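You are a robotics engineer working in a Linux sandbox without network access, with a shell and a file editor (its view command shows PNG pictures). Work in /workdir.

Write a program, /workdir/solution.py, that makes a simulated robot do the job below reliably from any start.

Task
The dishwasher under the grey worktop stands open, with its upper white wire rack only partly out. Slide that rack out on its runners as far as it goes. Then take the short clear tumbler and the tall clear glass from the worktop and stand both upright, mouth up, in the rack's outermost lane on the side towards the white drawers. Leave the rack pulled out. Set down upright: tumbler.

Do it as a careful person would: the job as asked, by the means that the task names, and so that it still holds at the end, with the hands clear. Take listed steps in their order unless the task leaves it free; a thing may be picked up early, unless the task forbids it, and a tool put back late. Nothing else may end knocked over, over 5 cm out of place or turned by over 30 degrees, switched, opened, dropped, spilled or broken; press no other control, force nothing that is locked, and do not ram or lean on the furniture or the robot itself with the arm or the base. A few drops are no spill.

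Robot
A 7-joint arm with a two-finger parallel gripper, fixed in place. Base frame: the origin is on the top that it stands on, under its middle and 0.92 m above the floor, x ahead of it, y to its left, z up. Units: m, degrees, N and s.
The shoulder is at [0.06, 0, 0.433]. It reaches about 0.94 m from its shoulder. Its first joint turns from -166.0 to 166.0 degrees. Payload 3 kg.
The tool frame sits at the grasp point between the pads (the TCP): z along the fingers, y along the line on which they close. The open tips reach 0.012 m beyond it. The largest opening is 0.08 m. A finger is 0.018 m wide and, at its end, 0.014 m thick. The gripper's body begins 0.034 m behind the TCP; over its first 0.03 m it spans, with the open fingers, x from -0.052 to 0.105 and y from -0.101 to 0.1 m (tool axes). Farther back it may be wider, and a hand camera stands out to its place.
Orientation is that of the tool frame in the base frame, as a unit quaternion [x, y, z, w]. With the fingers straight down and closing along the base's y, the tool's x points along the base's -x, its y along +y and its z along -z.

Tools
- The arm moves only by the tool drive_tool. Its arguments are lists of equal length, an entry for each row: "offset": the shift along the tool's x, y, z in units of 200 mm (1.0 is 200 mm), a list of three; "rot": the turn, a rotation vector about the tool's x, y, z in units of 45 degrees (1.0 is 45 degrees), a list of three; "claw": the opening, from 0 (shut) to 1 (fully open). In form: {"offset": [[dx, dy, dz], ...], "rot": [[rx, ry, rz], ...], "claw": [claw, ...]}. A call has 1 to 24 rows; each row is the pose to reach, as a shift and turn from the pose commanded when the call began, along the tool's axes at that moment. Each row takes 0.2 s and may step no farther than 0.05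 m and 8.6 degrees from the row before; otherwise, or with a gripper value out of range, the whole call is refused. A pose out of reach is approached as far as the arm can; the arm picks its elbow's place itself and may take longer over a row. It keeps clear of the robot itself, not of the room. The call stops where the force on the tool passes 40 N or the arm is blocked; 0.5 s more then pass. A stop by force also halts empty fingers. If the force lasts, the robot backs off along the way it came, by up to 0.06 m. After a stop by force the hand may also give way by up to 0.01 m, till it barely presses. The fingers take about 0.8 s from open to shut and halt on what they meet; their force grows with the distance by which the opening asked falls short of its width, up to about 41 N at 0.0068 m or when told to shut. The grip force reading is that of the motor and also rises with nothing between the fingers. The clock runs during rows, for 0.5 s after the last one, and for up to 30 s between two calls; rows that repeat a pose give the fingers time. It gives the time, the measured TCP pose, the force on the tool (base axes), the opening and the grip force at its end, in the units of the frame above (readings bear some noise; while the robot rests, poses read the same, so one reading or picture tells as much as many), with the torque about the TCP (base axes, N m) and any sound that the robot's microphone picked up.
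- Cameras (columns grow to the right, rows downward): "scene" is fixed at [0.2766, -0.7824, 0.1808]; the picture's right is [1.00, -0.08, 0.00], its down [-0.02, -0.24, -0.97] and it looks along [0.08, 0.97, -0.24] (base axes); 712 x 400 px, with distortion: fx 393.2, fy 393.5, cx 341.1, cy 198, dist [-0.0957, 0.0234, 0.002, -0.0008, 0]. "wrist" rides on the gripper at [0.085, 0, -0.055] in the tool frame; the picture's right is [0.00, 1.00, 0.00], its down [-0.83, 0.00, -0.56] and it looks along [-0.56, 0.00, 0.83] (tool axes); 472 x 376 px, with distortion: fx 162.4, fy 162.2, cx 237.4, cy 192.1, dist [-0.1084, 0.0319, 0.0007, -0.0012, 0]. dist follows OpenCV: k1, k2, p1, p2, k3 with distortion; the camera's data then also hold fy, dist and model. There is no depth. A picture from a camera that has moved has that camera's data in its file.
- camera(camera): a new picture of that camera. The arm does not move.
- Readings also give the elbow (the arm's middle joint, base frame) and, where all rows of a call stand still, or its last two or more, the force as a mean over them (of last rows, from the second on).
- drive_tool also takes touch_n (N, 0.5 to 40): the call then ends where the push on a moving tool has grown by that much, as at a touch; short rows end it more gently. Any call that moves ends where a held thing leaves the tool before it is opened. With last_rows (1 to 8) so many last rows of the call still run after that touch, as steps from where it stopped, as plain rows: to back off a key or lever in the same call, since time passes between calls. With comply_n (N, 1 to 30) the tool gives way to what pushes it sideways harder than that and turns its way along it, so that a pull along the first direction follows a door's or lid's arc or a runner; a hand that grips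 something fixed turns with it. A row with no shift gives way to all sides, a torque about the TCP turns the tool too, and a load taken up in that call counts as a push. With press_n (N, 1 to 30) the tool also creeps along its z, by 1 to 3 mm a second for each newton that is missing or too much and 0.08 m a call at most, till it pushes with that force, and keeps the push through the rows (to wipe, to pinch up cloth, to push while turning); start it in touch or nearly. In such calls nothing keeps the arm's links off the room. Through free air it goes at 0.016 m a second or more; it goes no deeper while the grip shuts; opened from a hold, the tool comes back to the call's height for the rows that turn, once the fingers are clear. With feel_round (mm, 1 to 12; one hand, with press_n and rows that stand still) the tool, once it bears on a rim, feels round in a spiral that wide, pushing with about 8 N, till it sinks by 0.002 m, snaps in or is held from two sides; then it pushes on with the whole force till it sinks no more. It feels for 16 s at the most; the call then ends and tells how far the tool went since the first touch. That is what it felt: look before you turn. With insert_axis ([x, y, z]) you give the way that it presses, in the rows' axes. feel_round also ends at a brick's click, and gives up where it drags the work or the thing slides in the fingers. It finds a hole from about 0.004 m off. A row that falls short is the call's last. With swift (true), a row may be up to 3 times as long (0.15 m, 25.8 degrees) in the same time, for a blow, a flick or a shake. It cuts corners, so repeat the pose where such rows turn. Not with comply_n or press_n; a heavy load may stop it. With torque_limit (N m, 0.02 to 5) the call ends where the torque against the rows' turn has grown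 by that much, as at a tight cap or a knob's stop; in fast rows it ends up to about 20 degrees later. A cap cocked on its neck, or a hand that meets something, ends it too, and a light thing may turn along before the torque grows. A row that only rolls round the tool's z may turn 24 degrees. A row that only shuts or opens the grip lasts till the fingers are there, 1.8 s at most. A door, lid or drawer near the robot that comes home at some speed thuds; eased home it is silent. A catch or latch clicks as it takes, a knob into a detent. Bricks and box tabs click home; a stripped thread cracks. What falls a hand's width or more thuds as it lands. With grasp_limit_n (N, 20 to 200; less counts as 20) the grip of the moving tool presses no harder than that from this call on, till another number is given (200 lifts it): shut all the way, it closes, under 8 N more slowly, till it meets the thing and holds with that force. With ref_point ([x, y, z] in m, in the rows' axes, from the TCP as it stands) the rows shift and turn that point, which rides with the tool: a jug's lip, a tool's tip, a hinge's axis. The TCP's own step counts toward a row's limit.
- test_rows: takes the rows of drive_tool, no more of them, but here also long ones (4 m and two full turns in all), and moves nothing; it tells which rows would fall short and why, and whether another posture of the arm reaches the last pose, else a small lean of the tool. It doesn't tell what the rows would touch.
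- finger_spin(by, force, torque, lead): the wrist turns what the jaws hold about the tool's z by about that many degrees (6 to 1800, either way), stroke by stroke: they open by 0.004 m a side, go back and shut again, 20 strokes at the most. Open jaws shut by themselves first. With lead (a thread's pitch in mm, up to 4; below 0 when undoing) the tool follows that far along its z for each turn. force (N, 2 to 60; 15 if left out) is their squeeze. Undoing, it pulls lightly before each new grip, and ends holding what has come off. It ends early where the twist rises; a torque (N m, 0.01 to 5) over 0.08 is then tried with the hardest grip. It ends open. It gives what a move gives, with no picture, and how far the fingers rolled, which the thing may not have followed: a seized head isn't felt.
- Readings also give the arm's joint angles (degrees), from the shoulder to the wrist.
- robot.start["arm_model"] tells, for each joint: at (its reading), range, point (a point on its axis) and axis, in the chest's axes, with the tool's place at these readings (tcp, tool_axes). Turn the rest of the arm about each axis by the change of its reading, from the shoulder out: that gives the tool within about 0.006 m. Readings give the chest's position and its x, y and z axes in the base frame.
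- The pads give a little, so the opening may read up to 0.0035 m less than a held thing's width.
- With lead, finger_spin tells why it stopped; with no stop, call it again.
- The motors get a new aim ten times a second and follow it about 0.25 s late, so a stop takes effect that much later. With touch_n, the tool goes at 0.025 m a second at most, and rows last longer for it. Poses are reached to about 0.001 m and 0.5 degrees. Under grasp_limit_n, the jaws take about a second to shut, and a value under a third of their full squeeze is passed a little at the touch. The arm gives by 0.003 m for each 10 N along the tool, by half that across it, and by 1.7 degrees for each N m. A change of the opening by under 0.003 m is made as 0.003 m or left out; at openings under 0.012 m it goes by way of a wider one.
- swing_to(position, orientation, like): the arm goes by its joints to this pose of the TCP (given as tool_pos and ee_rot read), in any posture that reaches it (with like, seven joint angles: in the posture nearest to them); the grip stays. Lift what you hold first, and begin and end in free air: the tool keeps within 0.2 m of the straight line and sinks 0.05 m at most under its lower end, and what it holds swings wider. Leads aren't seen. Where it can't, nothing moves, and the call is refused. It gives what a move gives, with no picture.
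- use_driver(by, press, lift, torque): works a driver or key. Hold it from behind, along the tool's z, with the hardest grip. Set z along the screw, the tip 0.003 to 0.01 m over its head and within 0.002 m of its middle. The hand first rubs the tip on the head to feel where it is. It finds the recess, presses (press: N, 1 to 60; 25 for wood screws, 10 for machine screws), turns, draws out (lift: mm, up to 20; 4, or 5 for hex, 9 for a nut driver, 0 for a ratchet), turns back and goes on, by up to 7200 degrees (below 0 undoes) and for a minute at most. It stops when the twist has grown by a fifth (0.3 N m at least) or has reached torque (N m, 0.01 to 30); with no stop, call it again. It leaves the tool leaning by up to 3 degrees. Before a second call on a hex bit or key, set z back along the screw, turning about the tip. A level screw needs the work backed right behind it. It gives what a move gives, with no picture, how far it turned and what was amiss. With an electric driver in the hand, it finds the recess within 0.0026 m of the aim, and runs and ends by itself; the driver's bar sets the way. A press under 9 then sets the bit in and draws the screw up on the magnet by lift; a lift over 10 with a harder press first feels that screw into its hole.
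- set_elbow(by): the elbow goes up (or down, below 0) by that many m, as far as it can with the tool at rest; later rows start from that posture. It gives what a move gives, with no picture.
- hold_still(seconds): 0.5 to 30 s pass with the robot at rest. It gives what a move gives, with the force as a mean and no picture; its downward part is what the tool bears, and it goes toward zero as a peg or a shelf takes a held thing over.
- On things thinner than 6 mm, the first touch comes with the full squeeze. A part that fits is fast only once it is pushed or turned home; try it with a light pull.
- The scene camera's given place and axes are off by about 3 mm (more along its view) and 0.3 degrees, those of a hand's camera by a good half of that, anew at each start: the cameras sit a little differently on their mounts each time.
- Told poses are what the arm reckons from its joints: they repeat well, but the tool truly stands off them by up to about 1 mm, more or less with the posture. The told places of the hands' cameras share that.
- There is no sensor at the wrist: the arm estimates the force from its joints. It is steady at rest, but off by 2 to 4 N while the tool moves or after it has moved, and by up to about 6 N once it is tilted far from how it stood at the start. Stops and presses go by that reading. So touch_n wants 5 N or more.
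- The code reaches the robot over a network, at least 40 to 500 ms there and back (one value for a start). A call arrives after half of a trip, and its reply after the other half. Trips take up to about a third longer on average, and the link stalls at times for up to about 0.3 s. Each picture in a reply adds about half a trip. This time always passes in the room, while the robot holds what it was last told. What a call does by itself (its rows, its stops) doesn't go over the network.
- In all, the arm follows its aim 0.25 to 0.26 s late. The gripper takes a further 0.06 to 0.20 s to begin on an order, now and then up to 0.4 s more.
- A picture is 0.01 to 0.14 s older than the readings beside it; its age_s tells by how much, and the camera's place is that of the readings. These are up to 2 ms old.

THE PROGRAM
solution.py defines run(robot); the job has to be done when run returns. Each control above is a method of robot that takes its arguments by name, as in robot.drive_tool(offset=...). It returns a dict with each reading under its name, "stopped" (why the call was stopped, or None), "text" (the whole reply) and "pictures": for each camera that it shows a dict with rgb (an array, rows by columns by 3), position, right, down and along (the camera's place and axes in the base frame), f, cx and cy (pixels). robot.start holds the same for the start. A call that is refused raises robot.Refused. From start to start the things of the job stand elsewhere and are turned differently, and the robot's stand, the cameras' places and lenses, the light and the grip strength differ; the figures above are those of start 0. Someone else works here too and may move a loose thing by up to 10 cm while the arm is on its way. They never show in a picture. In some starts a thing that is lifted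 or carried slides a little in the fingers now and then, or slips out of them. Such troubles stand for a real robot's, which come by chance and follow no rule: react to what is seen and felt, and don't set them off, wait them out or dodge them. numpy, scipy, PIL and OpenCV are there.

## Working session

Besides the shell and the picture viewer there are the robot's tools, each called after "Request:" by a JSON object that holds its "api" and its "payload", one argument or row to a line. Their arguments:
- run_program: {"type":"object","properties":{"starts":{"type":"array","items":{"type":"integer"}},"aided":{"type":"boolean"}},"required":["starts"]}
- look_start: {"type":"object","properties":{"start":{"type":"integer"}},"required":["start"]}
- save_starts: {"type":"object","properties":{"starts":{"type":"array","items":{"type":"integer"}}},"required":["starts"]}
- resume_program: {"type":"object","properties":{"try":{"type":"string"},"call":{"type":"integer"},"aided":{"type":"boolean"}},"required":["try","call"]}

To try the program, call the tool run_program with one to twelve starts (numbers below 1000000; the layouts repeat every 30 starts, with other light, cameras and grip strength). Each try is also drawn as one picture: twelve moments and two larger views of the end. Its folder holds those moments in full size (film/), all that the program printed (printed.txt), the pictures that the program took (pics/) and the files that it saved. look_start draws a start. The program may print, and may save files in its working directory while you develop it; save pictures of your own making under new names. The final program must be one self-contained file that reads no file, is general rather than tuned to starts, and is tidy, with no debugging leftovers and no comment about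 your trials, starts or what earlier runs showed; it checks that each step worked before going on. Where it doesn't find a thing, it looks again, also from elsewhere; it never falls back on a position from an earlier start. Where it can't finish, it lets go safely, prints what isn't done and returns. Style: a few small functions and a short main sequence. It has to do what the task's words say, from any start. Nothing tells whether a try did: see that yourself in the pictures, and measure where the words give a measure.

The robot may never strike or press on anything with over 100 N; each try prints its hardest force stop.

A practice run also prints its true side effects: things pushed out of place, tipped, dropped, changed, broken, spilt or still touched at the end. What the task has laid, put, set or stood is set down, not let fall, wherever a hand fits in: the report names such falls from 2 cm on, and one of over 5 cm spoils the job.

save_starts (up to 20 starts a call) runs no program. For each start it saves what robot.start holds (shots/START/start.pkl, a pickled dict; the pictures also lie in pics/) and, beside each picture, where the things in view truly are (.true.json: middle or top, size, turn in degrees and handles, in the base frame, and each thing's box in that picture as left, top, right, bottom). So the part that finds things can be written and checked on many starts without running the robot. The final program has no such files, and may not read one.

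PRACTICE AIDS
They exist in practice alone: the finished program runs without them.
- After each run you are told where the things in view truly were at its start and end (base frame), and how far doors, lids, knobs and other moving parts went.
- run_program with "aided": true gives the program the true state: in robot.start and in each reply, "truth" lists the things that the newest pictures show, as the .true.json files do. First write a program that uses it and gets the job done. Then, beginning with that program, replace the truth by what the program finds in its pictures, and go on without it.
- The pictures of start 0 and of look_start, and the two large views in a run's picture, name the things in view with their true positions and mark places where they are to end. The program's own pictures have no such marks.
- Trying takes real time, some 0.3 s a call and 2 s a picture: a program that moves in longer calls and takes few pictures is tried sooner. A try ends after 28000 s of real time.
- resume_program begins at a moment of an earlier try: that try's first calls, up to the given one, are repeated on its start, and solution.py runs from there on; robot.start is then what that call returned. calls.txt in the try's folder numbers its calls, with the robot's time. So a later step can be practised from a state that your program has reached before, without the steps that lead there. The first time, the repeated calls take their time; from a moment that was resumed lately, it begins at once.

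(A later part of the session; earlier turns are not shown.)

View /workdir/pics/a.png

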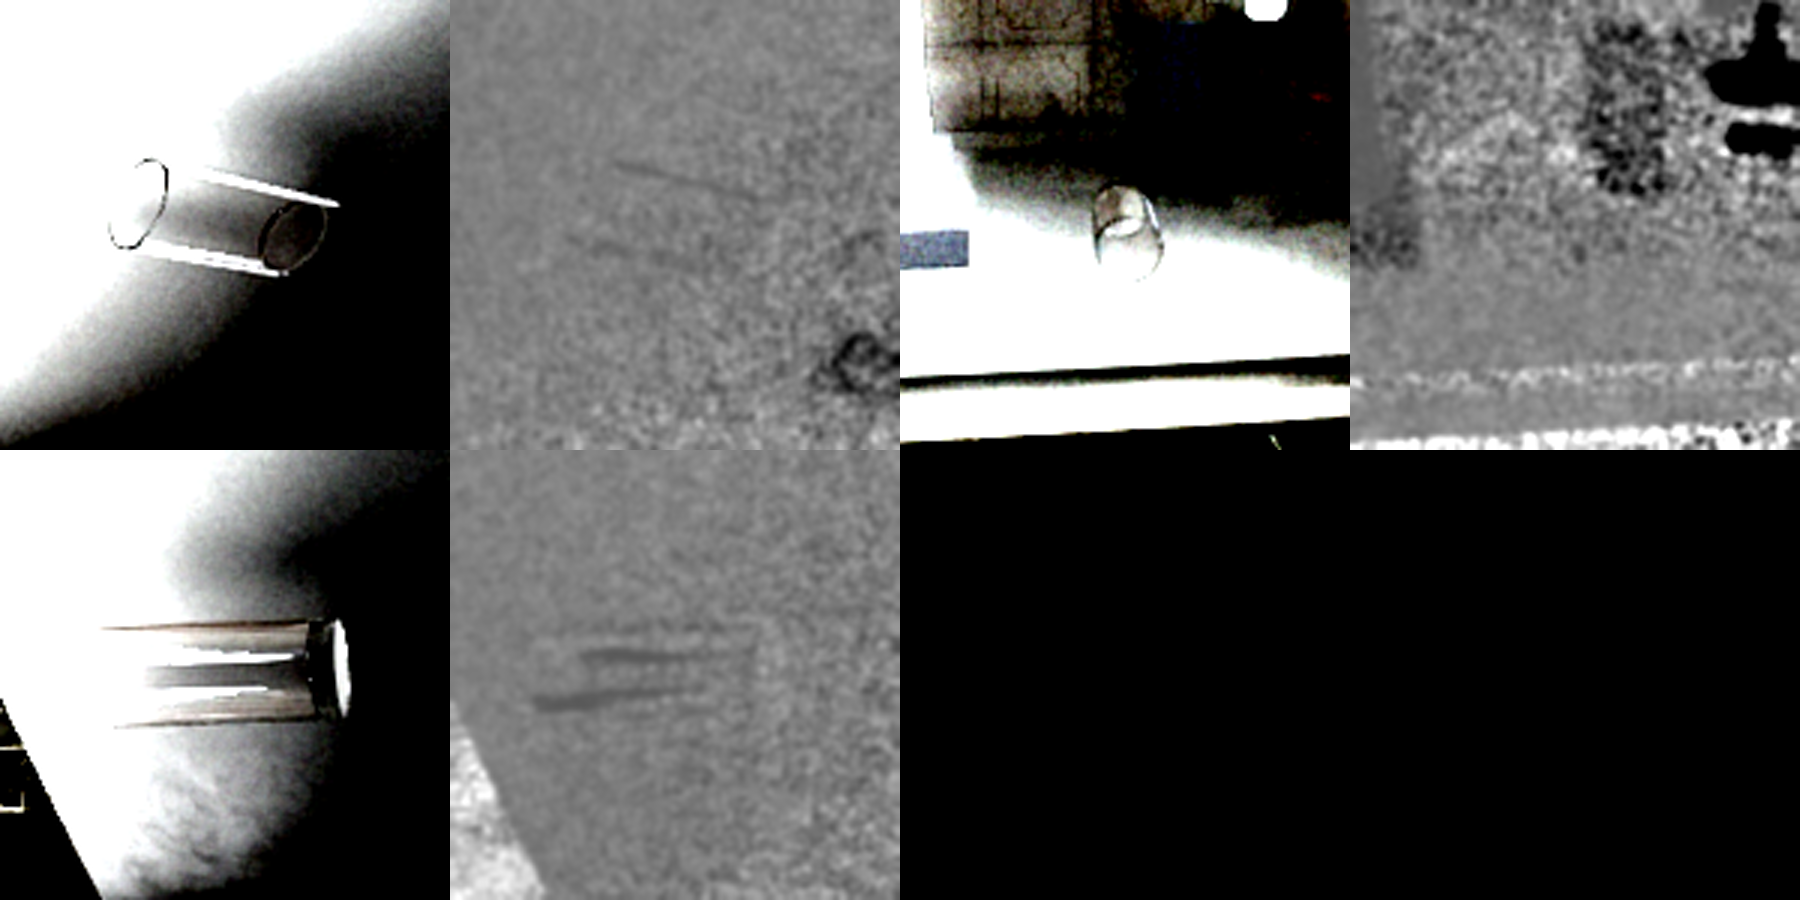

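```bash
cd /workdir/dev; cat build.sh; cat a_head.py b_see.py
```

```text
cd /workdir/dev; cat a_head.py b_see.py c_arm.py d_job.py > final.py
if [ "$1" = final ]; then cp final.py ../solution.py; else cat final.py z_dev.py > ../solution.py; fi
python3 -c "import ast;ast.parse(open('/workdir/solution.py').read())"; wc -l final.py
"""Pull out the dishwasher's upper rack and stand two glasses in its outer lane.

Places are in the kitchen frame, which is found from the pictures: u runs along the
worktop towards the window wall, v towards the back wall, and z is 0 on the worktop.
"""
from collections import namedtuple

import cv2
import numpy as np
from scipy.spatial.transform import Rotation

Glass = namedtuple('Glass', 'name height foot_radius rim_radius lane_v most_lean')
Hold = namedtuple('Hold', 'glass foot lean')     # the foot in the tool frame; the tool's lean on the glass

# Each glass's spot in the lane lies between two of the pegs on the rack's side.
TUMBLER = Glass('tumbler', 0.100, 0.027, 0.033, -0.1025, 10)
TALL = Glass('tall glass', 0.150, 0.030, 0.031, -0.174, 30)

FRONT, WALL = 0.10, 0.36                         # the worktop's front edge (v) and the window wall (u)
RAIL_OUT = -0.26                                 # v of the rack's front rail at its end stop
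RAIL_GRIP_U, RAIL_Z = -0.11, -0.255
LANE_U, PEG_TOP, RACK_FLOOR = -0.1895, -0.224, -0.346
CRUISE = 0.25                                    # a height clear of all that stands on the worktop
CLEAR_RACK, CLEAR_GLASS = 0.2, 0.3               # least scores of a sighting
UP = np.array([0.0, 0.0, 1.0])
SHOULDER = np.array([0.06, 0.0, 0.433])          # in the base frame

# The open hand, its camera and the wrist, as balls (x, y, z, radius) in the tool frame.
HAND = np.array(
    [(0, y, z, r) for y in np.linspace(-0.08, 0.08, 9) for z, r in ((-0.056, 0.024), (-0.09, 0.032))]
    + [(0, s * y, z, r) for s in (-1, 1) for y, z, r in ((0.05, 0.002, 0.012), (0.05, -0.012, 0.012), (0.058, -0.025, 0.014))]
    + [(0.09, 0, -0.063, 0.022), (0.06, 0, -0.08, 0.015), (-0.032, 0, -0.063, 0.026)]
    + [(0, 0, z, 0.048) for z in (-0.14, -0.19, -0.24)])


class Trouble(Exception):
    """A step did not work."""


# ---------------------------------------------------------------- seeing

def turn_z(degrees):
    return Rotation.from_rotvec(np.multiply.outer(degrees, UP), degrees=True).as_matrix()


def unit(vectors):
    return vectors / (np.linalg.norm(vectors, axis=-1, keepdims=True) + 1e-9)


def grid(*ranges):
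    return np.stack(np.meshgrid(*ranges, indexing='ij'), -1).reshape(-1, len(ranges))


class View:
    """A picture, with its camera's place and axes in a given frame."""

    def __init__(self, picture, on_hand, origin=np.zeros(3), axes=np.eye(3)):
        self.picture, self.on_hand = picture, on_hand
        self.position = ((picture['position'] - origin) @ axes).astype(np.float32)
        self.axes = (np.array([picture[k] for k in ('right', 'down', 'along')]) @ axes).astype(np.float32)
        self.rgb = picture['rgb'].astype(np.float32)
        self.slopes = {}

    def project(self, points):
        """Pixels of the points, and whether they are in the picture and clear of the hand."""
        c = self.picture
        d = (points.astype(np.float32) - self.position) @ self.axes.T
        depth = np.maximum(d[..., 2], 1e-3)
        x, y = np.clip(d[..., 0] / depth, -3, 3), np.clip(d[..., 1] / depth, -3, 3)
        k1, k2, p1, p2, k3 = map(float, c['dist'])
        r2 = x * x + y * y
        gain = 1 + r2 * (k1 + r2 * (k2 + r2 * k3))
        col = float(c['cx']) + float(c['f']) * (x * gain + 2 * p1 * x * y + p2 * (r2 + 2 * x * x))
        row = float(c['cy']) + float(c['fy']) * (y * gain + p1 * (r2 + 2 * y * y) + 2 * p2 * x * y)
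        seen = (col > 2) & (row > 2) & (col < self.rgb.shape[1] - 3) & (row < self.rgb.shape[0] - 3) & (r2 < 5)
        if self.on_hand:
            seen &= (y < 0.72) & ~((y > 0.25) & (abs(x) > 0.34) & (abs(x) < 0.3 + 1.1 * y))
        return np.stack([col, row], -1), seen

    def rays(self, pixels):
        c = self.picture
        lens = np.array([[c['f'], 0, c['cx']], [0, c['fy'], c['cy']], [0, 0, 1]], float)
        flat = cv2.undistortPoints(pixels.reshape(-1, 1, 2).astype(float), lens, np.array(c['dist'], float))
        return np.c_[flat[:, 0], np.ones(len(flat))] @ self.axes

    def sample(self, image, pixels):
        flat = pixels.reshape(-1, 2)
        values = cv2.remap(image, np.resize(flat, (len(flat) // 1000 + 1, 1000, 2)), None, cv2.INTER_LINEAR)
        return np.moveaxis(values.reshape(-1, image.shape[2])[:len(flat)].reshape(*pixels.shape[:-1], -1), -1, 0)

    def derivatives(self, blur):
        """First and second derivatives of the log brightness, at a scale in pixels."""
        if blur not in self.slopes:
            light = cv2.GaussianBlur(np.log(self.rgb.mean(2) + 12), (0, 0), blur)
            self.slopes[blur] = (
                np.dstack([cv2.Sobel(light, -1, *n) * blur / 8 for n in ((1, 0), (0, 1))]),
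                np.dstack([cv2.Sobel(light, -1, *n) * blur ** 2 / 4 for n in ((2, 0), (0, 2), (1, 1))]))
        return self.slopes[blur]

    def lines(self, points, ways, blur, bright):
        """How clearly a bright wire (or else any outline) runs through each point along its way."""
        pixels, seen = self.project(points)
        tx, ty = np.moveaxis(unit(self.project(points + 0.002 * ways)[0] - pixels), -1, 0)
        first, second = self.derivatives(blur)
        xx, yy, xy = self.sample(second, pixels)
        across = xx * ty * ty + yy * tx * tx - 2 * xy * tx * ty
        if bright:
            return np.tanh(-across / 0.15) * seen, seen
        gx, gy = self.sample(first, pixels)
        strong = np.hypot(gy * tx - gx * ty, across)
        astray = np.hypot(gx * tx + gy * ty, xx + yy - across)
        return (strong - astray) / (strong + astray + 0.015) * seen, seen


def match(views, shape, poses, blur, bright=False):
    """Mean line strength of shape(poses, view) over the views, for each pose."""
    scores = []
    for part in np.array_split(poses, len(poses) // 1000 + 1):
        total = count = 0
        for view in views:
            strength, seen = view.lines(*shape(part, view), blur, bright)
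            total, count = total + strength.mean(1), count + seen.mean(1)
        scores.append(total / np.maximum(count, 0.5 * len(views)))
    return np.concatenate(scores)


def refine(views, shape, pose, steps, bright=False, reach=3):
    """The best pose near the given one, on ever finer grids, and its score."""
    offsets = grid(*[np.arange(-reach, reach + 1) * step for step in steps])
    for scale in (1, 0.4, 0.15):
        scores = match(views, shape, pose + scale * offsets, 1.0, bright)
        pose = pose + scale * offsets[scores.argmax()]
    return pose, scores.max()


def rack_wires():
    """Points on the wires of the rack's front part, from the front rail's middle, and their ways."""
    wires = [((-0.22, -0.001, -0.251), (0.20, -0.001, -0.251), 30), ((-0.21, 0.003, -0.293), (0.19, 0.003, -0.293), 30)]
    for u, z in ((-0.2365, -0.229), (-0.2415, -0.249), (-0.236, -0.295), (-0.145, -0.342), (-0.0505, -0.344),
                 (0.020, -0.199), (0.2145, -0.294), (0.2205, -0.253)):
        wires.append(((u, 0.03, z), (u, 0.12, z), 7))
    for u in -0.2055 + 0.0557 * np.arange(8):
        wires += [((u, 0.03, -0.35), (u, 0.12, -0.35), 5), ((u, 0.0005, -0.262), (u, 0.0065, -0.32), 4)]
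    for v in 0.0285 + 0.029 * np.arange(3):
        wires.append(((-0.19, v, -0.3495), (0.1, v, -0.3495), 9))
    return (np.vstack([np.linspace(a, b, n) for a, b, n in wires]),
            np.vstack([[unit(np.subtract(b, a))] * n for a, b, n in wires]))


RACK_WIRES = rack_wires()


def rack_shape(poses, view):
    """The rack's wires for poses (x, y, turn)."""
    points, ways = (p @ turn_z(-poses[:, 2]) for p in RACK_WIRES)
    return points + poses[:, None] * [1, 1, 0], ways


def room_turn(view):
    """The turn of the room's level edges about z, up to quarter turns."""
    slope = view.derivatives(1.5)[0]
    size = np.linalg.norm(slope, axis=2)
    rows, cols = np.nonzero(size > np.percentile(size, 85))
    pixels, along = np.c_[cols, rows], unit(slope[rows, cols])[:, ::-1] * [1, -1]
    normals = unit(np.cross(view.rays(pixels), view.rays(pixels + along)))
    normals = normals[abs(normals[:, 2]) > 0.15]
    turns = np.arange(0, 90, 0.25)
    off = normals @ turn_z(turns)
    return turns[np.exp(-(off[..., :2] / 0.02) ** 2).sum((1, 2)).argmax()]


def search_rack(view):
    """The rack's pose in the base frame, from a picture of the room, and its score."""
    places = grid(np.arange(0.2, 0.6, 0.005), np.arange(-0.42, -0.05, 0.005), [0])
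    poses = np.vstack([places @ turn_z(-turn) + [0, 0, turn] for turn in room_turn(view) + np.arange(-180, 180, 90)])
    scores = match([view], rack_shape, poses, 1.5, bright=True)
    fits = [refine([view], rack_shape, pose, (0.002, 0.002, 0.6), True, 2) for pose in poses[np.argsort(-scores)[:12]]]
    return max(fits, key=lambda fit: fit[1])


def outline(glass, feet, axes, view):
    """Points and ways of the glass's rim, sides and foot as the view sees them."""
    feet, axes = feet[:, None], axes[:, None]
    sight = view.position - feet
    above = (sight * axes).sum(-1, keepdims=True)
    near = unit(sight - above * axes)
    side = np.cross(axes, near)
    taper = (glass.rim_radius - glass.foot_radius) / glass.height
    facing = np.clip((glass.foot_radius + taper * above) / ((sight * near).sum(-1, keepdims=True) + 1e-9), -1, 1)
    graze = np.arccos(facing)
    points, ways = [], []
    ring = np.linspace(0, 2 * np.pi, 24, endpoint=False)[:, None]
    for angles, up, radius in ((ring, glass.height, glass.rim_radius),
                               (graze * np.linspace(-0.9, 0.9, 8)[:, None], 0, glass.foot_radius)):
        points.append(feet + up * axes + radius * (np.cos(angles) * near + np.sin(angles) * side))
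        ways.append(np.cos(angles) * side - np.sin(angles) * near)
    up = np.linspace(0.1, 0.9, 8)[:, None] * glass.height
    for angle in (graze, -graze):
        out = np.cos(angle) * near + np.sin(angle) * side
        points.append(feet + up * axes + (glass.foot_radius + taper * up) * out)
        ways.append(np.repeat(axes + taper * out, len(up), 1))
    return np.concatenate(points, 1), np.concatenate(ways, 1)


def standing(glass, floor=0.0):
    """The shape of the upright glass, for poses (u, v)."""
    return lambda poses, view: outline(glass, np.c_[poses, np.full(len(poses), floor)], np.tile(UP, (len(poses), 1)), view)


def lying(glass):
    """The shape of the glass on its side, for poses (u, v of its middle, heading of its mouth)."""
    def shape(poses, view):
        axes = unit(turn_z(poses[:, 2])[..., 0] + UP * (glass.rim_radius - glass.foot_radius) / glass.height)
        middles = np.c_[poses[:, :2], np.full(len(poses), (glass.rim_radius + glass.foot_radius) / 2)]
        return outline(glass, middles - axes * glass.height / 2, axes, view)
    return shape


def shape_of(glass, pose):
    return standing(glass) if len(pose) == 2 else lying(glass)


def find_standing(views, glass, places):
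    scores = match(views, standing(glass), places, 1.3)
    return refine(views, standing(glass), places[scores.argmax()], (0.0015, 0.0015))


def find_lying(views, glass, places):
    poses = np.vstack([np.c_[places, np.full(len(places), heading)] for heading in range(0, 360, 12)])
    best = poses[np.argsort(-match(views, lying(glass), poses, 2.0))[:8]]
    return max((refine(views, lying(glass), pose, (0.003, 0.003, 3), reach=2)
                for pose in np.vstack([best, best + [0, 0, 180]])), key=lambda fit: fit[1])


def coloured_things(views):
    """Top points of the coloured things on the grey worktop: what looks coloured from every side."""
    heights = np.arange(0.03, 0.23, 0.01)
    points = grid(np.arange(-0.25, WALL, 0.01), np.arange(FRONT, 0.76, 0.01), heights).reshape(-1, len(heights), 3)
    sightings, plain = 0, False
    for view in views:
        pixels, seen = view.project(points)
        red, _, blue = view.sample(np.log(cv2.GaussianBlur(view.rgb, (0, 0), 1) + 8), pixels)
        sightings = sightings + seen
        plain = plain | (seen & (abs(red - blue - np.median((red - blue)[seen])) < 0.25))
    solid = (sightings >= 3) & ~plain
    solid &= solid.cumsum(1) > 0.5 * np.arange(1, len(heights) + 1)
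    return np.c_[points[:, 0, :2], (solid * heights).max(1)][solid.any(1)]
```

```bash
cd /workdir/dev; cat c_arm.py
```

```text
# ---------------------------------------------------------------- moving

def tool(heading=0, lean=0, roll=0):
    """Fingers down; the wrist leans towards the camera by lean and towards -v by roll."""
    pitch = Rotation.from_euler('y', -lean, degrees=True).as_matrix()
    return Rotation.from_euler('x', roll, degrees=True).as_matrix() @ turn_z(heading) @ np.diag([-1.0, 1, -1]) @ pitch


class Arm:
    """The robot, moved and read in the kitchen frame."""

    def __init__(self, robot):
        self.robot, self.state = robot, robot.start
        self.origin, self.axes = np.zeros(3), np.eye(3)
        self.claw, self.hold = 1.0, None

    @property
    def place(self):
        return (self.state['tool_pos'] - self.origin) @ self.axes

    @property
    def attitude(self):
        return self.axes.T @ Rotation.from_quat(self.state['ee_rot']).as_matrix()

    @property
    def force(self):
        return self.state['wrist_force'] @ self.axes

    def anchor(self, rack, rail_v=0.0):
        """Move the frame so that the rack at this pose stands square, with its front rail at rail_v."""
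        self.origin = self.origin + self.axes @ (rack * [1, 1, 0] - turn_z(rack[2])[:, 1] * rail_v)
        self.axes = self.axes @ turn_z(rack[2])

    def look(self, camera='wrist'):
        picture = self.robot.camera(camera=camera)['pictures'][camera]
        return View(picture, camera == 'wrist', self.origin, self.axes)

    def note(self, state):
        """Take in the readings after a motion, and check that what was held still is."""
        self.state = state
        if self.hold and ('left the tool' in (state['stopped'] or '') or state['grip_width'] < 0.05):
            name, self.hold = self.hold.glass.name, None
            raise Trouble(f'the {name} slipped out of the fingers')

    def drive(self, shift, turn, parts, **options):
        """Go through these parts of a shift and turn, in tool axes. Tells whether it ran to its end."""
        self.note(self.robot.drive_tool(offset=np.outer(parts, shift / 0.2).tolist(),
                                        rot=np.outer(parts, turn / 45).tolist(),
                                        claw=[self.claw] * len(parts), **options))
        return not self.state['stopped']

    def try_move(self, place, attitude=None, step=0.04, **options):
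        """Go straight to a pose. Tells whether nothing stopped the hand."""
        attitude = self.attitude if attitude is None else attitude
        for _ in range(12):
            shift = (place - self.place) @ self.attitude
            turn = Rotation.from_matrix(self.attitude.T @ attitude).as_rotvec(degrees=True)
            rows = int(max(np.linalg.norm(shift) / step, np.linalg.norm(turn) / 7)) + 1
            if not self.drive(shift, turn, np.arange(1, min(rows, 24) + 1) / rows, **options):
                return False
            if rows <= 24:
                return True
        return False

    def move(self, place, attitude=None, step=0.04):
        """Go to a pose through free air, and check that the hand is there."""
        attitude = self.attitude if attitude is None else attitude
        for tolerance in (0.002, 0.003, 0.01):
            if not self.try_move(place, attitude, step):
                break
            if np.linalg.norm(self.place - place) < tolerance:
                return
        if min(place[2], self.place[2]) < CRUISE - 0.01:
            raise Trouble(f'the hand did not get to {np.round(place, 2)}')
        self.swing(place, attitude)

    def swing(self, place, attitude):
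        """Go by the joints to a pose high in free air, with the elbow over the shoulder."""
        place, attitude = self.origin + self.axes @ place, self.axes @ attitude
        bearing = np.degrees(np.arctan2(place[1], place[0] - SHOULDER[0]))
        heading = np.degrees(np.arctan2(-attitude[0, 1], attitude[1, 1]))
        like = [bearing, 15, 0, 130, 0, 35, (bearing - heading + 225) % 360 - 225]
        try:
            self.note(self.robot.swing_to(position=place.tolist(), like=like,
                                          orientation=Rotation.from_matrix(attitude).as_quat().tolist()))
        except self.robot.Refused:
            raise Trouble('the arm cannot reach a pose that it needs') from None
        if np.linalg.norm(self.state['tool_pos'] - place) > 0.01:
            raise Trouble('the arm was stopped in a swing')

    def nudge(self, shift):
        """A short step; gives the force at rest after it."""
        self.drive(shift @ self.attitude, np.zeros(3), np.ones(3))
        return self.force

    def set_claw(self, claw, **options):
        self.claw = claw
        self.drive(np.zeros(3), np.zeros(3), np.ones(6), **options)
        return self.state['grip_width']

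    def above(self, place, height):
        """The point at this height over a place, moved outwards if the arm cannot fold that far."""
        shoulder = ((SHOULDER - self.origin) @ self.axes)[:2]
        out = place[:2] - shoulder
        return np.r_[shoulder + unit(out) * max(np.linalg.norm(out), 0.32), height]

    def rise(self, height):
        if self.place[2] < height - 0.005:
            self.move(self.above(self.place, height))

    def untwist(self):
        if abs(self.state['joint angles'][2]) > 35:
            self.swing(self.place, self.attitude)

    def turn_over(self, place, attitude):
        """Take an attitude high over a place, or as near to it as leaves room to turn."""
        over = np.r_[np.clip(place[:2], [0.06, 0], [0.16, 0.55]), 0.3]
        self.rise(CRUISE)
        self.move(over)
        self.swing(over, attitude)

    def park(self):
        """Go over the worktop's front edge, from the rack or from the worktop."""
        if self.place[2] < 0:
            self.rise(-0.1)
            self.move([0.02, -0.14, 0.1], tool())
            self.move([0.08, 0.02, 0.3])
        elif (self.attitude * tool()).sum() < 2.7:
            self.turn_over(self.place, tool())
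        self.rise(CRUISE)
        self.move([0.08, 0.02, 0.3], tool())
        self.untwist()

    def go_down_to_rack(self):
        self.move([0.0, -0.12, 0.12], tool())
        self.move([-0.08, -0.16, -0.06], tool())


# ---------------------------------------------------------------- the rack

def find_rack(arm):
    """Find the rack in the room, then from close by, and set the kitchen frame on it."""
    arm.rise(0.3)
    pose, score = search_rack(arm.look('scene'))
    for bearing in (0, 45, -45):
        if score < 2 * CLEAR_RACK:
            arm.move(turn_z(bearing) @ [0.45, 0, 0.35], tool(bearing))
            pose, score = max((pose, score), search_rack(arm.look()), key=lambda fit: fit[1])
    if score < CLEAR_RACK:
        raise Trouble('the rack was not found')
    arm.anchor(pose)
    arm.move([0.02, 0.0, 0.3], tool())
    arm.untwist()
    arm.anchor(refine([arm.look()], rack_shape, np.zeros(3), (0.004, 0.004, 0.25), True, 6)[0])
    arm.go_down_to_rack()
    arm.anchor(see_rack(arm))


def see_rack(arm):
    """The rack's pose from close by, wherever it is on its runners."""
    poses = grid(np.arange(-0.008, 0.009, 0.002), np.arange(-0.4, 0.05, 0.002), [0])
    for place in ([-0.08, -0.16, -0.06], [-0.06, -0.12, 0.0], [-0.1, -0.2, 0.0]):
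        arm.move(place, tool())
        views = [arm.look()]
        best = poses[match(views, rack_shape, poses, 1.5, bright=True).argmax()]
        pose, score = refine(views, rack_shape, best, (0.001, 0.001, 0.2), True)
        if score > CLEAR_RACK:
            return pose
    raise Trouble('the rack was not seen from close by')


def rail_attitude(v):
    """Near the worktop the wrist leans away from its edge."""
    return tool(roll=np.interp(v, [-0.24, -0.10, 0], [0, 25, 30]))


def draw_rail(arm, rail_v):
    """Pull on the gripped rail. Tells whether it came up against the end stop."""
    for v in np.arange(-0.04, RAIL_OUT + 0.01, -0.04):
        u, _, z = arm.place
        if v < rail_v and not arm.try_move([u, v, z], rail_attitude(v), step=0.008):
            break
    step = np.array([0, -0.002, 0])
    drag = min(arm.nudge(step)[1], 20)
    for _ in range(60):
        if arm.state['grip_width'] < 0.003:
            break
        if arm.nudge(step)[1] > drag + 10:
            return True
    return False


def pull_rack(arm):
    """Take the rack by its front rail and slide it out as far as it goes."""
    rail_v = 0.0
    for _ in range(3):
        rail, attitude = np.array([RAIL_GRIP_U, rail_v + 0.002, RAIL_Z]), rail_attitude(rail_v)
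        arm.claw = 0.5
        arm.move(rail - 0.18 * attitude[:, 2], attitude)
        arm.move(rail - 0.05 * attitude[:, 2])
        gripped = arm.try_move(rail, step=0.008) and arm.set_claw(0.0, grasp_limit_n=20) > 0.003
        at_stop = gripped and draw_rail(arm, rail_v)
        left_at = arm.place[1]
        arm.set_claw(0.5)
        arm.move(arm.place - 0.1 * arm.attitude[:, 2], step=0.02)
        arm.claw = 1.0
        pose = see_rack(arm)
        rail_v = pose[1]
        if at_stop and abs(rail_v - left_at) < 0.012:
            return arm.anchor(pose, RAIL_OUT)
    raise Trouble('the rack did not stay at its end stop')
```

```bash
cd /workdir/dev; cat d_job.py; cat z_dev.py; cat r1.py; cat lib.py
```

```text
# ---------------------------------------------------------------- the worktop

class Worktop:
    """Where the glasses and the other things on the worktop were last seen."""

    def __init__(self):
        self.glasses, self.views, self.things = {}, [], np.zeros((0, 3))

    def survey(self, arm, glasses, shift=0.0):
        """Look the worktop over from four places."""
        self.views = []
        for u, v, lean in ((0.05, 0.22, -20), (0.05, 0.56, -20), (0.2, 0.56, 0), (0.2, 0.22, 0)):
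            arm.move([u - shift, v - shift, 0.32], tool(0, lean))
            self.views.append(arm.look())
        self.things = coloured_things(self.views)
        places = grid(np.arange(-0.3, WALL - 0.025, 0.005), np.arange(FRONT, 0.76, 0.005))
        fits = {glass: find_standing(self.views, glass, places) for glass in glasses}
        self.glasses = {}
        for glass in sorted(glasses, key=lambda glass: -fits[glass][1]):
            free = self.apart(places, glass)
            pose, score = find_standing(self.views, glass, free)
            if score < CLEAR_GLASS + 0.05:
                pose, score = max((pose, score), find_lying(self.views, glass, free[::3]), key=lambda fit: fit[1])
            if score > 0.7 * CLEAR_GLASS:
                self.glasses[glass] = pose

    def apart(self, places, glass):
        """Those of the places that the other glass leaves free."""
        for other, pose in self.glasses.items():
            if other != glass:
                places = places[np.linalg.norm(places - pose[:2], axis=1) > 0.055]
        return places

    def look_again(self, arm, glass):
        """Bring the glasses' places up to date. Tells whether this one is where it was."""
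        view, before = arm.look(), self.glasses[glass]
        self.things = coloured_things(self.views + [view])
        around = grid(*[np.arange(-0.13, 0.13, 0.004)] * 2)
        for each in sorted(self.glasses, key=lambda each: each != glass):
            pose = self.glasses[each]
            places = self.apart(pose[:2] + around, each)
            pose, score = find_standing([view], each, places) if len(pose) == 2 else find_lying([view], each, places[::2])
            if score > CLEAR_GLASS:
                self.glasses[each] = pose
            elif each == glass:
                del self.glasses[glass]
                raise Trouble(f'the {glass.name} is no longer where it was seen')
        return np.linalg.norm(self.glasses[glass][:2] - before[:2]) < 0.007

    def obstacles(self, glass):
        """Top points of all but this glass."""
        points = [self.things]
        ring = turn_z(np.arange(0, 360, 15))[..., 0]
        for other, pose in self.glasses.items():
            if other != glass and len(pose) == 2:
                points.append([*pose, other.height] + other.rim_radius * ring)
            elif other != glass:
                for along in np.linspace(-0.5, 0.5, 5) * other.height:
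                    points.append([*pose[:2], 2 * other.rim_radius] + along * turn_z(pose[2])[:, 0] + other.rim_radius * ring)
        return np.vstack(points)


def gap(places, attitude, balls, obstacles):
    """The least gap from the balls to the wall and the obstacles, with the tool at these places."""
    centres = np.reshape(places, (-1, 1, 3)) + balls[:, :3] @ attitude.T
    offsets = centres[:, :, None] - obstacles
    offsets[..., 2] = np.maximum(offsets[..., 2], 0)
    nearest = np.linalg.norm(offsets, axis=-1).min(-1, initial=1.0)
    return (np.minimum(nearest, WALL - centres[..., 0]) - balls[:, 3]).min()


def with_glass(hold):
    """The balls of the hand and of the glass in it."""
    glass, axis = hold.glass, tool(0, hold.lean).T @ UP
    ups = np.linspace(0.015, glass.height - 0.015, 5)
    return np.vstack([HAND, [[*(hold.foot + up * axis), glass.rim_radius] for up in ups]])


def grips(glass, pose):
    """Ways to take the glass, as (cost, place, attitude, hold): by the rim, or if it lies, by its side."""
    if len(pose) == 2:
        for lean, heading in grid([0, 10, 20, 30], np.arange(-30, 136, 15)):
            height, attitude = glass.height - 0.025 + 0.0004 * lean, tool(heading, lean)
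            cost = 0.0003 * lean + 0.00002 * abs(heading) + 0.006 * (lean > glass.most_lean)
            yield cost, np.r_[pose, height], attitude, Hold(glass, -height * UP @ attitude, lean)
    else:
        axis, attitude = turn_z(pose[2])[:, 0], tool(pose[2] + 180)
        for up in np.linspace(max(0.06, glass.height / 2), glass.height - 0.03, 3):
            place = np.r_[pose[:2], glass.rim_radius + 0.005] + (up - glass.height / 2) * axis
            yield 0.05 * up, place, attitude, Hold(glass, np.array([-up, 0, 0.005]), -90)


def roomy_grips(worktop, glass):
    """The grips that leave room round the hand, as (merit, place, attitude, hold)."""
    obstacles = worktop.obstacles(glass)
    gaps = ((gap(grip[1], grip[2], HAND, obstacles), grip) for grip in grips(glass, worktop.glasses[glass]))
    return [(min(room, 0.02) - cost, *grip) for room, (cost, *grip) in gaps if room > 0]


def plan_grip(worktop, glass):
    options = roomy_grips(worktop, glass)
    if not options:
        raise Trouble(f'there is no room for the hand at the {glass.name}')
    return max(options, key=lambda option: option[0])[1:]


def go_over(arm, place, attitude):
    """Go to where the camera has a good view of what is at this place."""
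    if (arm.attitude * attitude).sum() < 2.3:
        arm.turn_over(place, attitude)
    arm.rise(CRUISE)
    arm.move(arm.above(np.minimum(place, [WALL - 0.08, 1, 1]), CRUISE), attitude)


def pick_up(arm, worktop, glass):
    """Close in on the glass for as long as it stays put, and grip it."""
    for _ in range(8):
        go_over(arm, *plan_grip(worktop, glass)[:2])
        if not worktop.look_again(arm, glass):
            continue
        place, attitude, hold = plan_grip(worktop, glass)
        if (arm.attitude * attitude).sum() < 2.9:
            go_over(arm, place, attitude)
        arm.move(arm.above(place, 0.21), attitude)
        arm.move(place + 0.065 * UP)
        planned_for = worktop.glasses[glass]
        if not worktop.look_again(arm, glass):
            continue
        place[:2] += (worktop.glasses[glass] - planned_for)[:2]
        arm.move(place + 0.05 * UP)
        if not arm.try_move(place, step=0.005, touch_n=12):
            continue
        if 0.05 < arm.set_claw(0.0, grasp_limit_n=200) < 0.072:
            arm.hold = hold
            return
        arm.set_claw(1.0)
    raise Trouble(f'the {glass.name} could not be gripped')


def carry_off(arm, worktop):
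    """Carry the glass out past the worktop's edge: low, and round things rather than over them."""
    start, balls, obstacles = arm.place, with_glass(arm.hold), worktop.obstacles(arm.hold.glass)
    off_wall = start - [0.01 * (start[0] > WALL - 0.06), 0, 0]
    best = None
    for lift in np.arange(0.03, 0.25, 0.03):
        first = off_wall + lift * UP
        needed = min(0.02, gap(first, arm.attitude, balls, obstacles) - 0.002)
        for u, back in grid(np.arange(-0.06, 0.21, 0.04), [0, 0.08, 0.16]):
            route = [first, np.array([u, start[1] - back, first[2]]), np.array([min(u, 0.16), -0.06, first[2]])]
            way = np.vstack([np.linspace(a, b, 15) for a, b in zip(route, route[1:])])
            room = min(gap(way, arm.attitude, balls, obstacles), needed)
            value = room - needed - 0.002 * np.linalg.norm(np.diff(route, axis=0), axis=1).sum()
            if best is None or value > best[0]:
                best = value, route
        if best[0] > -0.003:
            break
    for place in best[1]:
        arm.move(place, step=0.025)


def lower(arm, spot):
    """Lower the glass's foot over a spot until something bears it. Gives the foot's height."""
    foot = arm.attitude @ arm.hold.foot
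    place, attitude, rest = spot - foot, arm.attitude, arm.force
    for _ in range(30):
        arm.try_move(place - 0.006 * UP, attitude, step=0.002, touch_n=8)
        push = arm.nudge(-0.002 * UP) - rest
        if push[2] > 3:
            push = arm.nudge(-0.0015 * UP) - rest
        sideways = np.linalg.norm(push[:2])
        if push[2] > max(7, sideways):
            return (arm.place + foot)[2]
        if arm.place[2] < place[2] - 0.007:
            break
        if sideways > 5:
            give = np.r_[push[:2] / sideways * 0.001, 0]
            arm.nudge(give)
            place = place + give
    raise Trouble(f'the {arm.hold.glass.name} found no firm stand')


def let_go(arm):
    """Open round a glass that stands, and draw the hand off it."""
    arm.nudge(0.0015 * UP)
    arm.hold = None
    arm.set_claw(1.0)
    away = UP if arm.attitude[2, 2] < -0.5 else -arm.attitude[:, 2]
    arm.move(arm.place + 0.07 * away, step=0.01)


def set_on_worktop(arm, worktop):
    """Stand the held glass on a free spot near the worktop's front; one held by its side is righted."""
    hold, obstacles = arm.hold, worktop.obstacles(arm.hold.glass)
    heading = -90 if hold.lean < -45 else 0
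    attitude = tool(heading, hold.lean)
    foot = attitude @ hold.foot
    spot = max(grid(np.arange(0, 0.21, 0.02), [FRONT + 0.07], [0]),
               key=lambda spot: min(gap(spot - foot, attitude, with_glass(hold), obstacles), 0.12) - 0.1 * abs(spot[0] - 0.1))
    if heading:
        arm.turn_over(arm.place, tool(heading))
    else:
        arm.rise(0.2)
    arm.move([spot[0], 0.14, 0.3 if heading else 0.2], tool(heading))
    arm.move([spot[0], 0.17, 0.25], attitude)
    arm.move(spot - foot + 0.03 * UP, step=0.02)
    lower(arm, spot)
    let_go(arm)
    arm.rise(CRUISE)
    arm.move([spot[0], 0.1, 0.3], tool(heading))
    worktop.glasses[hold.glass] = spot[:2]


def set_in_lane(arm):
    """Feel the glass down between the lane's pegs and tines until the rack's floor bears it."""
    glass, attitude = arm.hold.glass, tool(0, arm.hold.lean)
    foot = attitude @ arm.hold.foot
    spot = np.array([LANE_U, glass.lane_v, RACK_FLOOR])
    arm.move([-0.05, -0.17, 0.06], attitude, step=0.03)
    arm.untwist()
    arm.move([LANE_U, -0.17, PEG_TOP + 0.05] - foot, step=0.03)
    arm.move([*spot[:2], PEG_TOP + 0.03] - foot, step=0.02)
    for _ in range(8):
        height = lower(arm, spot)
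        if height < RACK_FLOOR + 0.03:
            return let_go(arm)
        spot[0] += 0.003 if height > PEG_TOP - 0.008 else -0.003
        arm.nudge(0.006 * UP)
        arm.move([*spot[:2], height + 0.008] - foot)
    raise Trouble(f'the {glass.name} did not go down into the lane')


def stands_in_lane(arm, glass):
    """Look into the lane from two places for the upright glass."""
    views = []
    for place in ([-0.10, -0.18, -0.06], [-0.12, -0.12, -0.04]):
        arm.move(place, tool())
        views.append(arm.look())
    _, score = refine(views, standing(glass, RACK_FLOOR), np.array([LANE_U, glass.lane_v]), (0.002, 0.002), reach=5)
    return score > 0.1


def recover(arm, worktop):
    """After a trouble: set down what is held, open the hand and go back over the worktop."""
    if arm.hold:
        if arm.place[2] < 0:
            arm.rise(-0.03)
        set_on_worktop(arm, worktop)
    arm.set_claw(1.0)
    worktop.glasses = {}


def stow(arm, worktop, glass, left):
    """Take the glass from the worktop to its spot in the lane. Tells whether it stands there."""
    for attempt in range(8):
        try:
            arm.park()
            if glass not in worktop.glasses:
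                worktop.survey(arm, left, 0.04 * (attempt % 2))
            if glass not in worktop.glasses:
                raise Trouble(f'the {glass.name} was not found on the worktop')
            in_the_way = [] if roomy_grips(worktop, glass) else [each for each in worktop.glasses if each != glass]
            pick_up(arm, worktop, (in_the_way or [glass])[0])
            if in_the_way or not 0 <= arm.hold.lean <= glass.most_lean:
                set_on_worktop(arm, worktop)
                continue
            carry_off(arm, worktop)
            set_in_lane(arm)
            del worktop.glasses[glass]
            return stands_in_lane(arm, glass)
        except Trouble as trouble:
            print(f'Trying again: {trouble}.')
            recover(arm, worktop)
    return False


def run(robot):
    arm, worktop = Arm(robot), Worktop()
    not_done = {'rack': 'the rack is not pulled out'}
    not_done.update({glass: f'the {glass.name} is not seen standing in the lane' for glass in (TUMBLER, TALL)})
    try:
        find_rack(arm)
        pull_rack(arm)
        del not_done['rack']
        for glass in (TUMBLER, TALL):
            if stow(arm, worktop, glass, [each for each in (TUMBLER, TALL) if each in not_done]):
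                del not_done[glass]
    except (Trouble, robot.Refused) as trouble:
        print(f'Stopped: {trouble}.')
    print('Not done: ' + '; '.join(not_done.values()) + '.' if not_done else 'Done.')


import pickle, sys, traceback
_run = run
class _Spy:
    def __init__(s, robot):
        s.r, s.start, s.Refused, s.log, s.f, s.arm = robot, robot.start, robot.Refused, [], open('trace.txt', 'w'), None
        s.n = 0
    def __getattr__(s, name):
        def call(**kw):
            r = getattr(s.r, name)(**kw); a = _ARMS[-1]; s.n += 1
            st = [f.name for f in traceback.extract_stack() if f.name not in ('_run_code', '_run_module_as_main', 'call', 'drive', 'try_move', 'run', 'move', '<module>', 'stow')]
            tag = '>'.join(st[-2:])
            if name == 'camera':
                s.log.append(dict(tag=tag, n=s.n, cam=kw['camera'], pic=dict(r['pictures'][kw['camera']]), truth=r.get('truth'), pose=(a.place, a.attitude), o=a.origin, K=a.axes, hold=a.hold and (a.hold.glass.name, a.hold.foot, a.hold.lean)))
                print(s.n, 'CAM', tag, file=s.f, flush=True)
            elif 'tool_pos' in r:
                x = ''
                if a.hold:
                    A = Rotation.from_quat(r['ee_rot']).as_matrix()
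                    for t in r.get('truth') or []:
                        if a.hold.glass.name in t['name'] and 'centre' in t:
                            x = 'inhand %s tilt %s' % (((np.array(t['centre']) - r['tool_pos']) @ A * 1e3).round(1), t.get('tilt'))
                print(s.n, tag, 't', r['time_s'], ((r['tool_pos'] - a.origin) @ a.axes).round(4), 'F', (r['wrist_force'] @ a.axes).round(1), 'w', r['grip_width'], r['gripper_force'], np.round(r['joint angles']).astype(int), x, (r['stopped'] or '')[:70], *[l for l in r['text'].split('\n') if 'sound' in l.lower() or 'heard' in l.lower()], file=s.f, flush=True)
            return r
        return call
_ARMS = []
_init = Arm.__init__
def _init2(self, robot):
    _init(self, robot); _ARMS.append(self)
Arm.__init__ = _init2
_refine = refine
def refine(views, shape, pose, steps, bright=False, reach=3):
    r = _refine(views, shape, pose, steps, bright, reach)
    st = [f.name for f in traceback.extract_stack()]
    if 'search_rack' not in st and 'find_lying' not in st: print('   fit', st[-3], st[-2], r[0].round(4), round(float(r[1]), 2), file=_SPY[-1].f, flush=True)
    return r
_SPY = []
_plan = plan_grip
def plan_grip(worktop, glass):
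    r = _plan(worktop, glass)
    print('   plan', glass.name, worktop.glasses[glass].round(3), 'lean', r[2].lean, 'hd', round(np.degrees(np.arctan2(-r[1][0, 1], r[1][1, 1]))), 'gap', round(gap(r[0], r[1], HAND, worktop.obstacles(glass)), 3), file=_SPY[-1].f, flush=True)
    return r
def run(robot):
    np.set_printoptions(precision=4, suppress=True, linewidth=200)
    spy = _Spy(robot); _SPY.append(spy)
    try: _run(spy)
    finally: pickle.dump(spy.log, open('log.pkl', 'wb'))

def _run(robot):
    L = pickle.load(open('/workdir/runs/011_start16/log.pkl', 'rb'))
    arm, worktop = Arm(robot), Worktop(); arm.origin, arm.axes = L[-1]['o'], L[-1]['K']
    worktop.views = [View(e['pic'], True, e['o'], e['K']) for e in L if 66 < e['n'] < 76]
    worktop.things = coloured_things(worktop.views)
    worktop.glasses = {TUMBLER: np.array([-0.116, 0.265, 211.]), TALL: np.array([-0.036, 0.214])}
    la = Worktop.look_again
    def look_again(self, arm, glass):
        if len(self.glasses[glass]) == 3: arm.look(); return True
        return la(self, arm, glass)
    Worktop.look_again = look_again
    def recover(*a): raise RuntimeError
    globals()['recover'] = recover
    print(stow(arm, worktop, TUMBLER, [TUMBLER, TALL]), stow(arm, worktop, TALL, [TALL]))
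import pickle, json, numpy as np, cv2, glob, os, sys
np.set_printoptions(precision=4, suppress=True, linewidth=200)
def mont(ims, cols):
    h=max(i.shape[0] for i in ims); w=max(i.shape[1] for i in ims)
    rows=(len(ims)+cols-1)//cols
    M=np.zeros((rows*h,cols*w,3),np.uint8)
    for k,i in enumerate(ims):
        if i.ndim==2: i=np.dstack([i]*3)
        M[k//cols*h:k//cols*h+i.shape[0],k%cols*w:k%cols*w+i.shape[1]]=i
    return M
def start(s): return pickle.load(open(f'/workdir/shots/{s}/start.pkl','rb'))
def truth(s):
    T={}
    for c in ('scene','wrist'):
        for t in json.load(open(f'/workdir/shots/{s%30}/pics/000_{c}.true.json'))['things']: T[t['name']]=t
    return T
def kframe(s):
    """origin (base frame) and R (columns u,v,z); origin = rack handle at start, on z=0"""
    r=truth(s)['upper dishwasher rack']
    a=np.array(r['axis'],float); a/=np.linalg.norm(a)
    v=-a; u=np.cross(v,[0,0,1.])
    o=np.array(r['handles'][0]); o[2]=0
    return o,np.c_[u,v,[0,0,1.]]
def project(p,P):
    d=P-np.array(p['position']); z=d@np.array(p['along'])
    z=np.where(z>1e-3,z,np.nan)
    x=d@np.array(p['right'])/z; y=d@np.array(p['down'])/z
    k1,k2,p1,p2,k3=p['dist']; r2=x*x+y*y; g=1+r2*(k1+r2*(k2+r2*k3))
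    return np.stack([p['cx']+p['f']*(x*g+2*p1*x*y+p2*(r2+2*x*x)), p['cy']+p['fy']*(y*g+p1*(r2+2*y*y)+2*p2*x*y)],-1)
def ray(p,px):
    Km=np.array([[p['f'],0,p['cx']],[0,p['fy'],p['cy']],[0,0,1]])
    q=cv2.undistortPointsIter(np.array(px,float).reshape(-1,1,2),Km,np.array(p['dist'],float),None,None,(3,50,1e-9)).reshape(-1,2)
    d=q[:,:1]*np.array(p['right'])+q[:,1:]*np.array(p['down'])+np.array(p['along'])
    return d/np.linalg.norm(d,axis=1,keepdims=True)
def tok(p,o,R):
    q=dict(p); q['position']=(np.array(p['position'])-o)@R
    for k in ('right','down','along'): q[k]=np.array(p[k])@R
    return q
def ortho(p,P):
    uv=np.nan_to_num(project(p,P),nan=-99).astype(np.float32)
    return cv2.remap(p['rgb'],uv[...,0],uv[...,1],cv2.INTER_CUBIC)
def planez(z,u0,u1,v0,v1,res):
    U,V=np.meshgrid(np.arange(u0,u1,res),np.arange(v1,v0,-res))
    return np.dstack([U,V,np.full_like(U,z)])
def planev(v,u0,u1,z0,z1,res):
    U,Z=np.meshgrid(np.arange(u0,u1,res),np.arange(z1,z0,-res))
    return np.dstack([U,np.full_like(U,v),Z])
def planeu(u,v0,v1,z0,z1,res):
    V,Z=np.meshgrid(np.arange(v0,v1,res),np.arange(z1,z0,-res))
    return np.dstack([np.full_like(V,u),V,Z])
def ticks(im,a0,b1,res,step=0.1,grid=False):
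    im=im.copy(); h,w=im.shape[:2]
    for a in np.arange(np.ceil(a0/step-1e-6)*step,a0+w*res,step):
        x=int(round((a-a0)/res)); cv2.line(im,(x,0),(x,h if grid else 8),(255,255,0),1); cv2.putText(im,f'{a:.2f}',(x+2,20),0,0.4,(255,255,0),1)
    for b in np.arange(np.floor(b1/step+1e-6)*step,b1-h*res,-step):
        y=int(round((b1-b)/res)); cv2.line(im,(0,y),(w if grid else 8,y),(255,255,0),1); cv2.putText(im,f'{b:.2f}',(10,y+4),0,0.4,(255,255,0),1)
    return im
def save(name,im): cv2.imwrite('/workdir/pics/'+name+'.png',im[...,::-1] if im.ndim==3 else im)
def gam(im,g=0.7): return (255*(im/255.)**g).astype(np.uint8)
def runlog(name):
    L=pickle.load(open(glob.glob(f'/workdir/runs/{name}*/log.pkl')[0],'rb'))
    for e in L: e['k']=tok(e['pic'],e['o'],e['K'])
    return L
```

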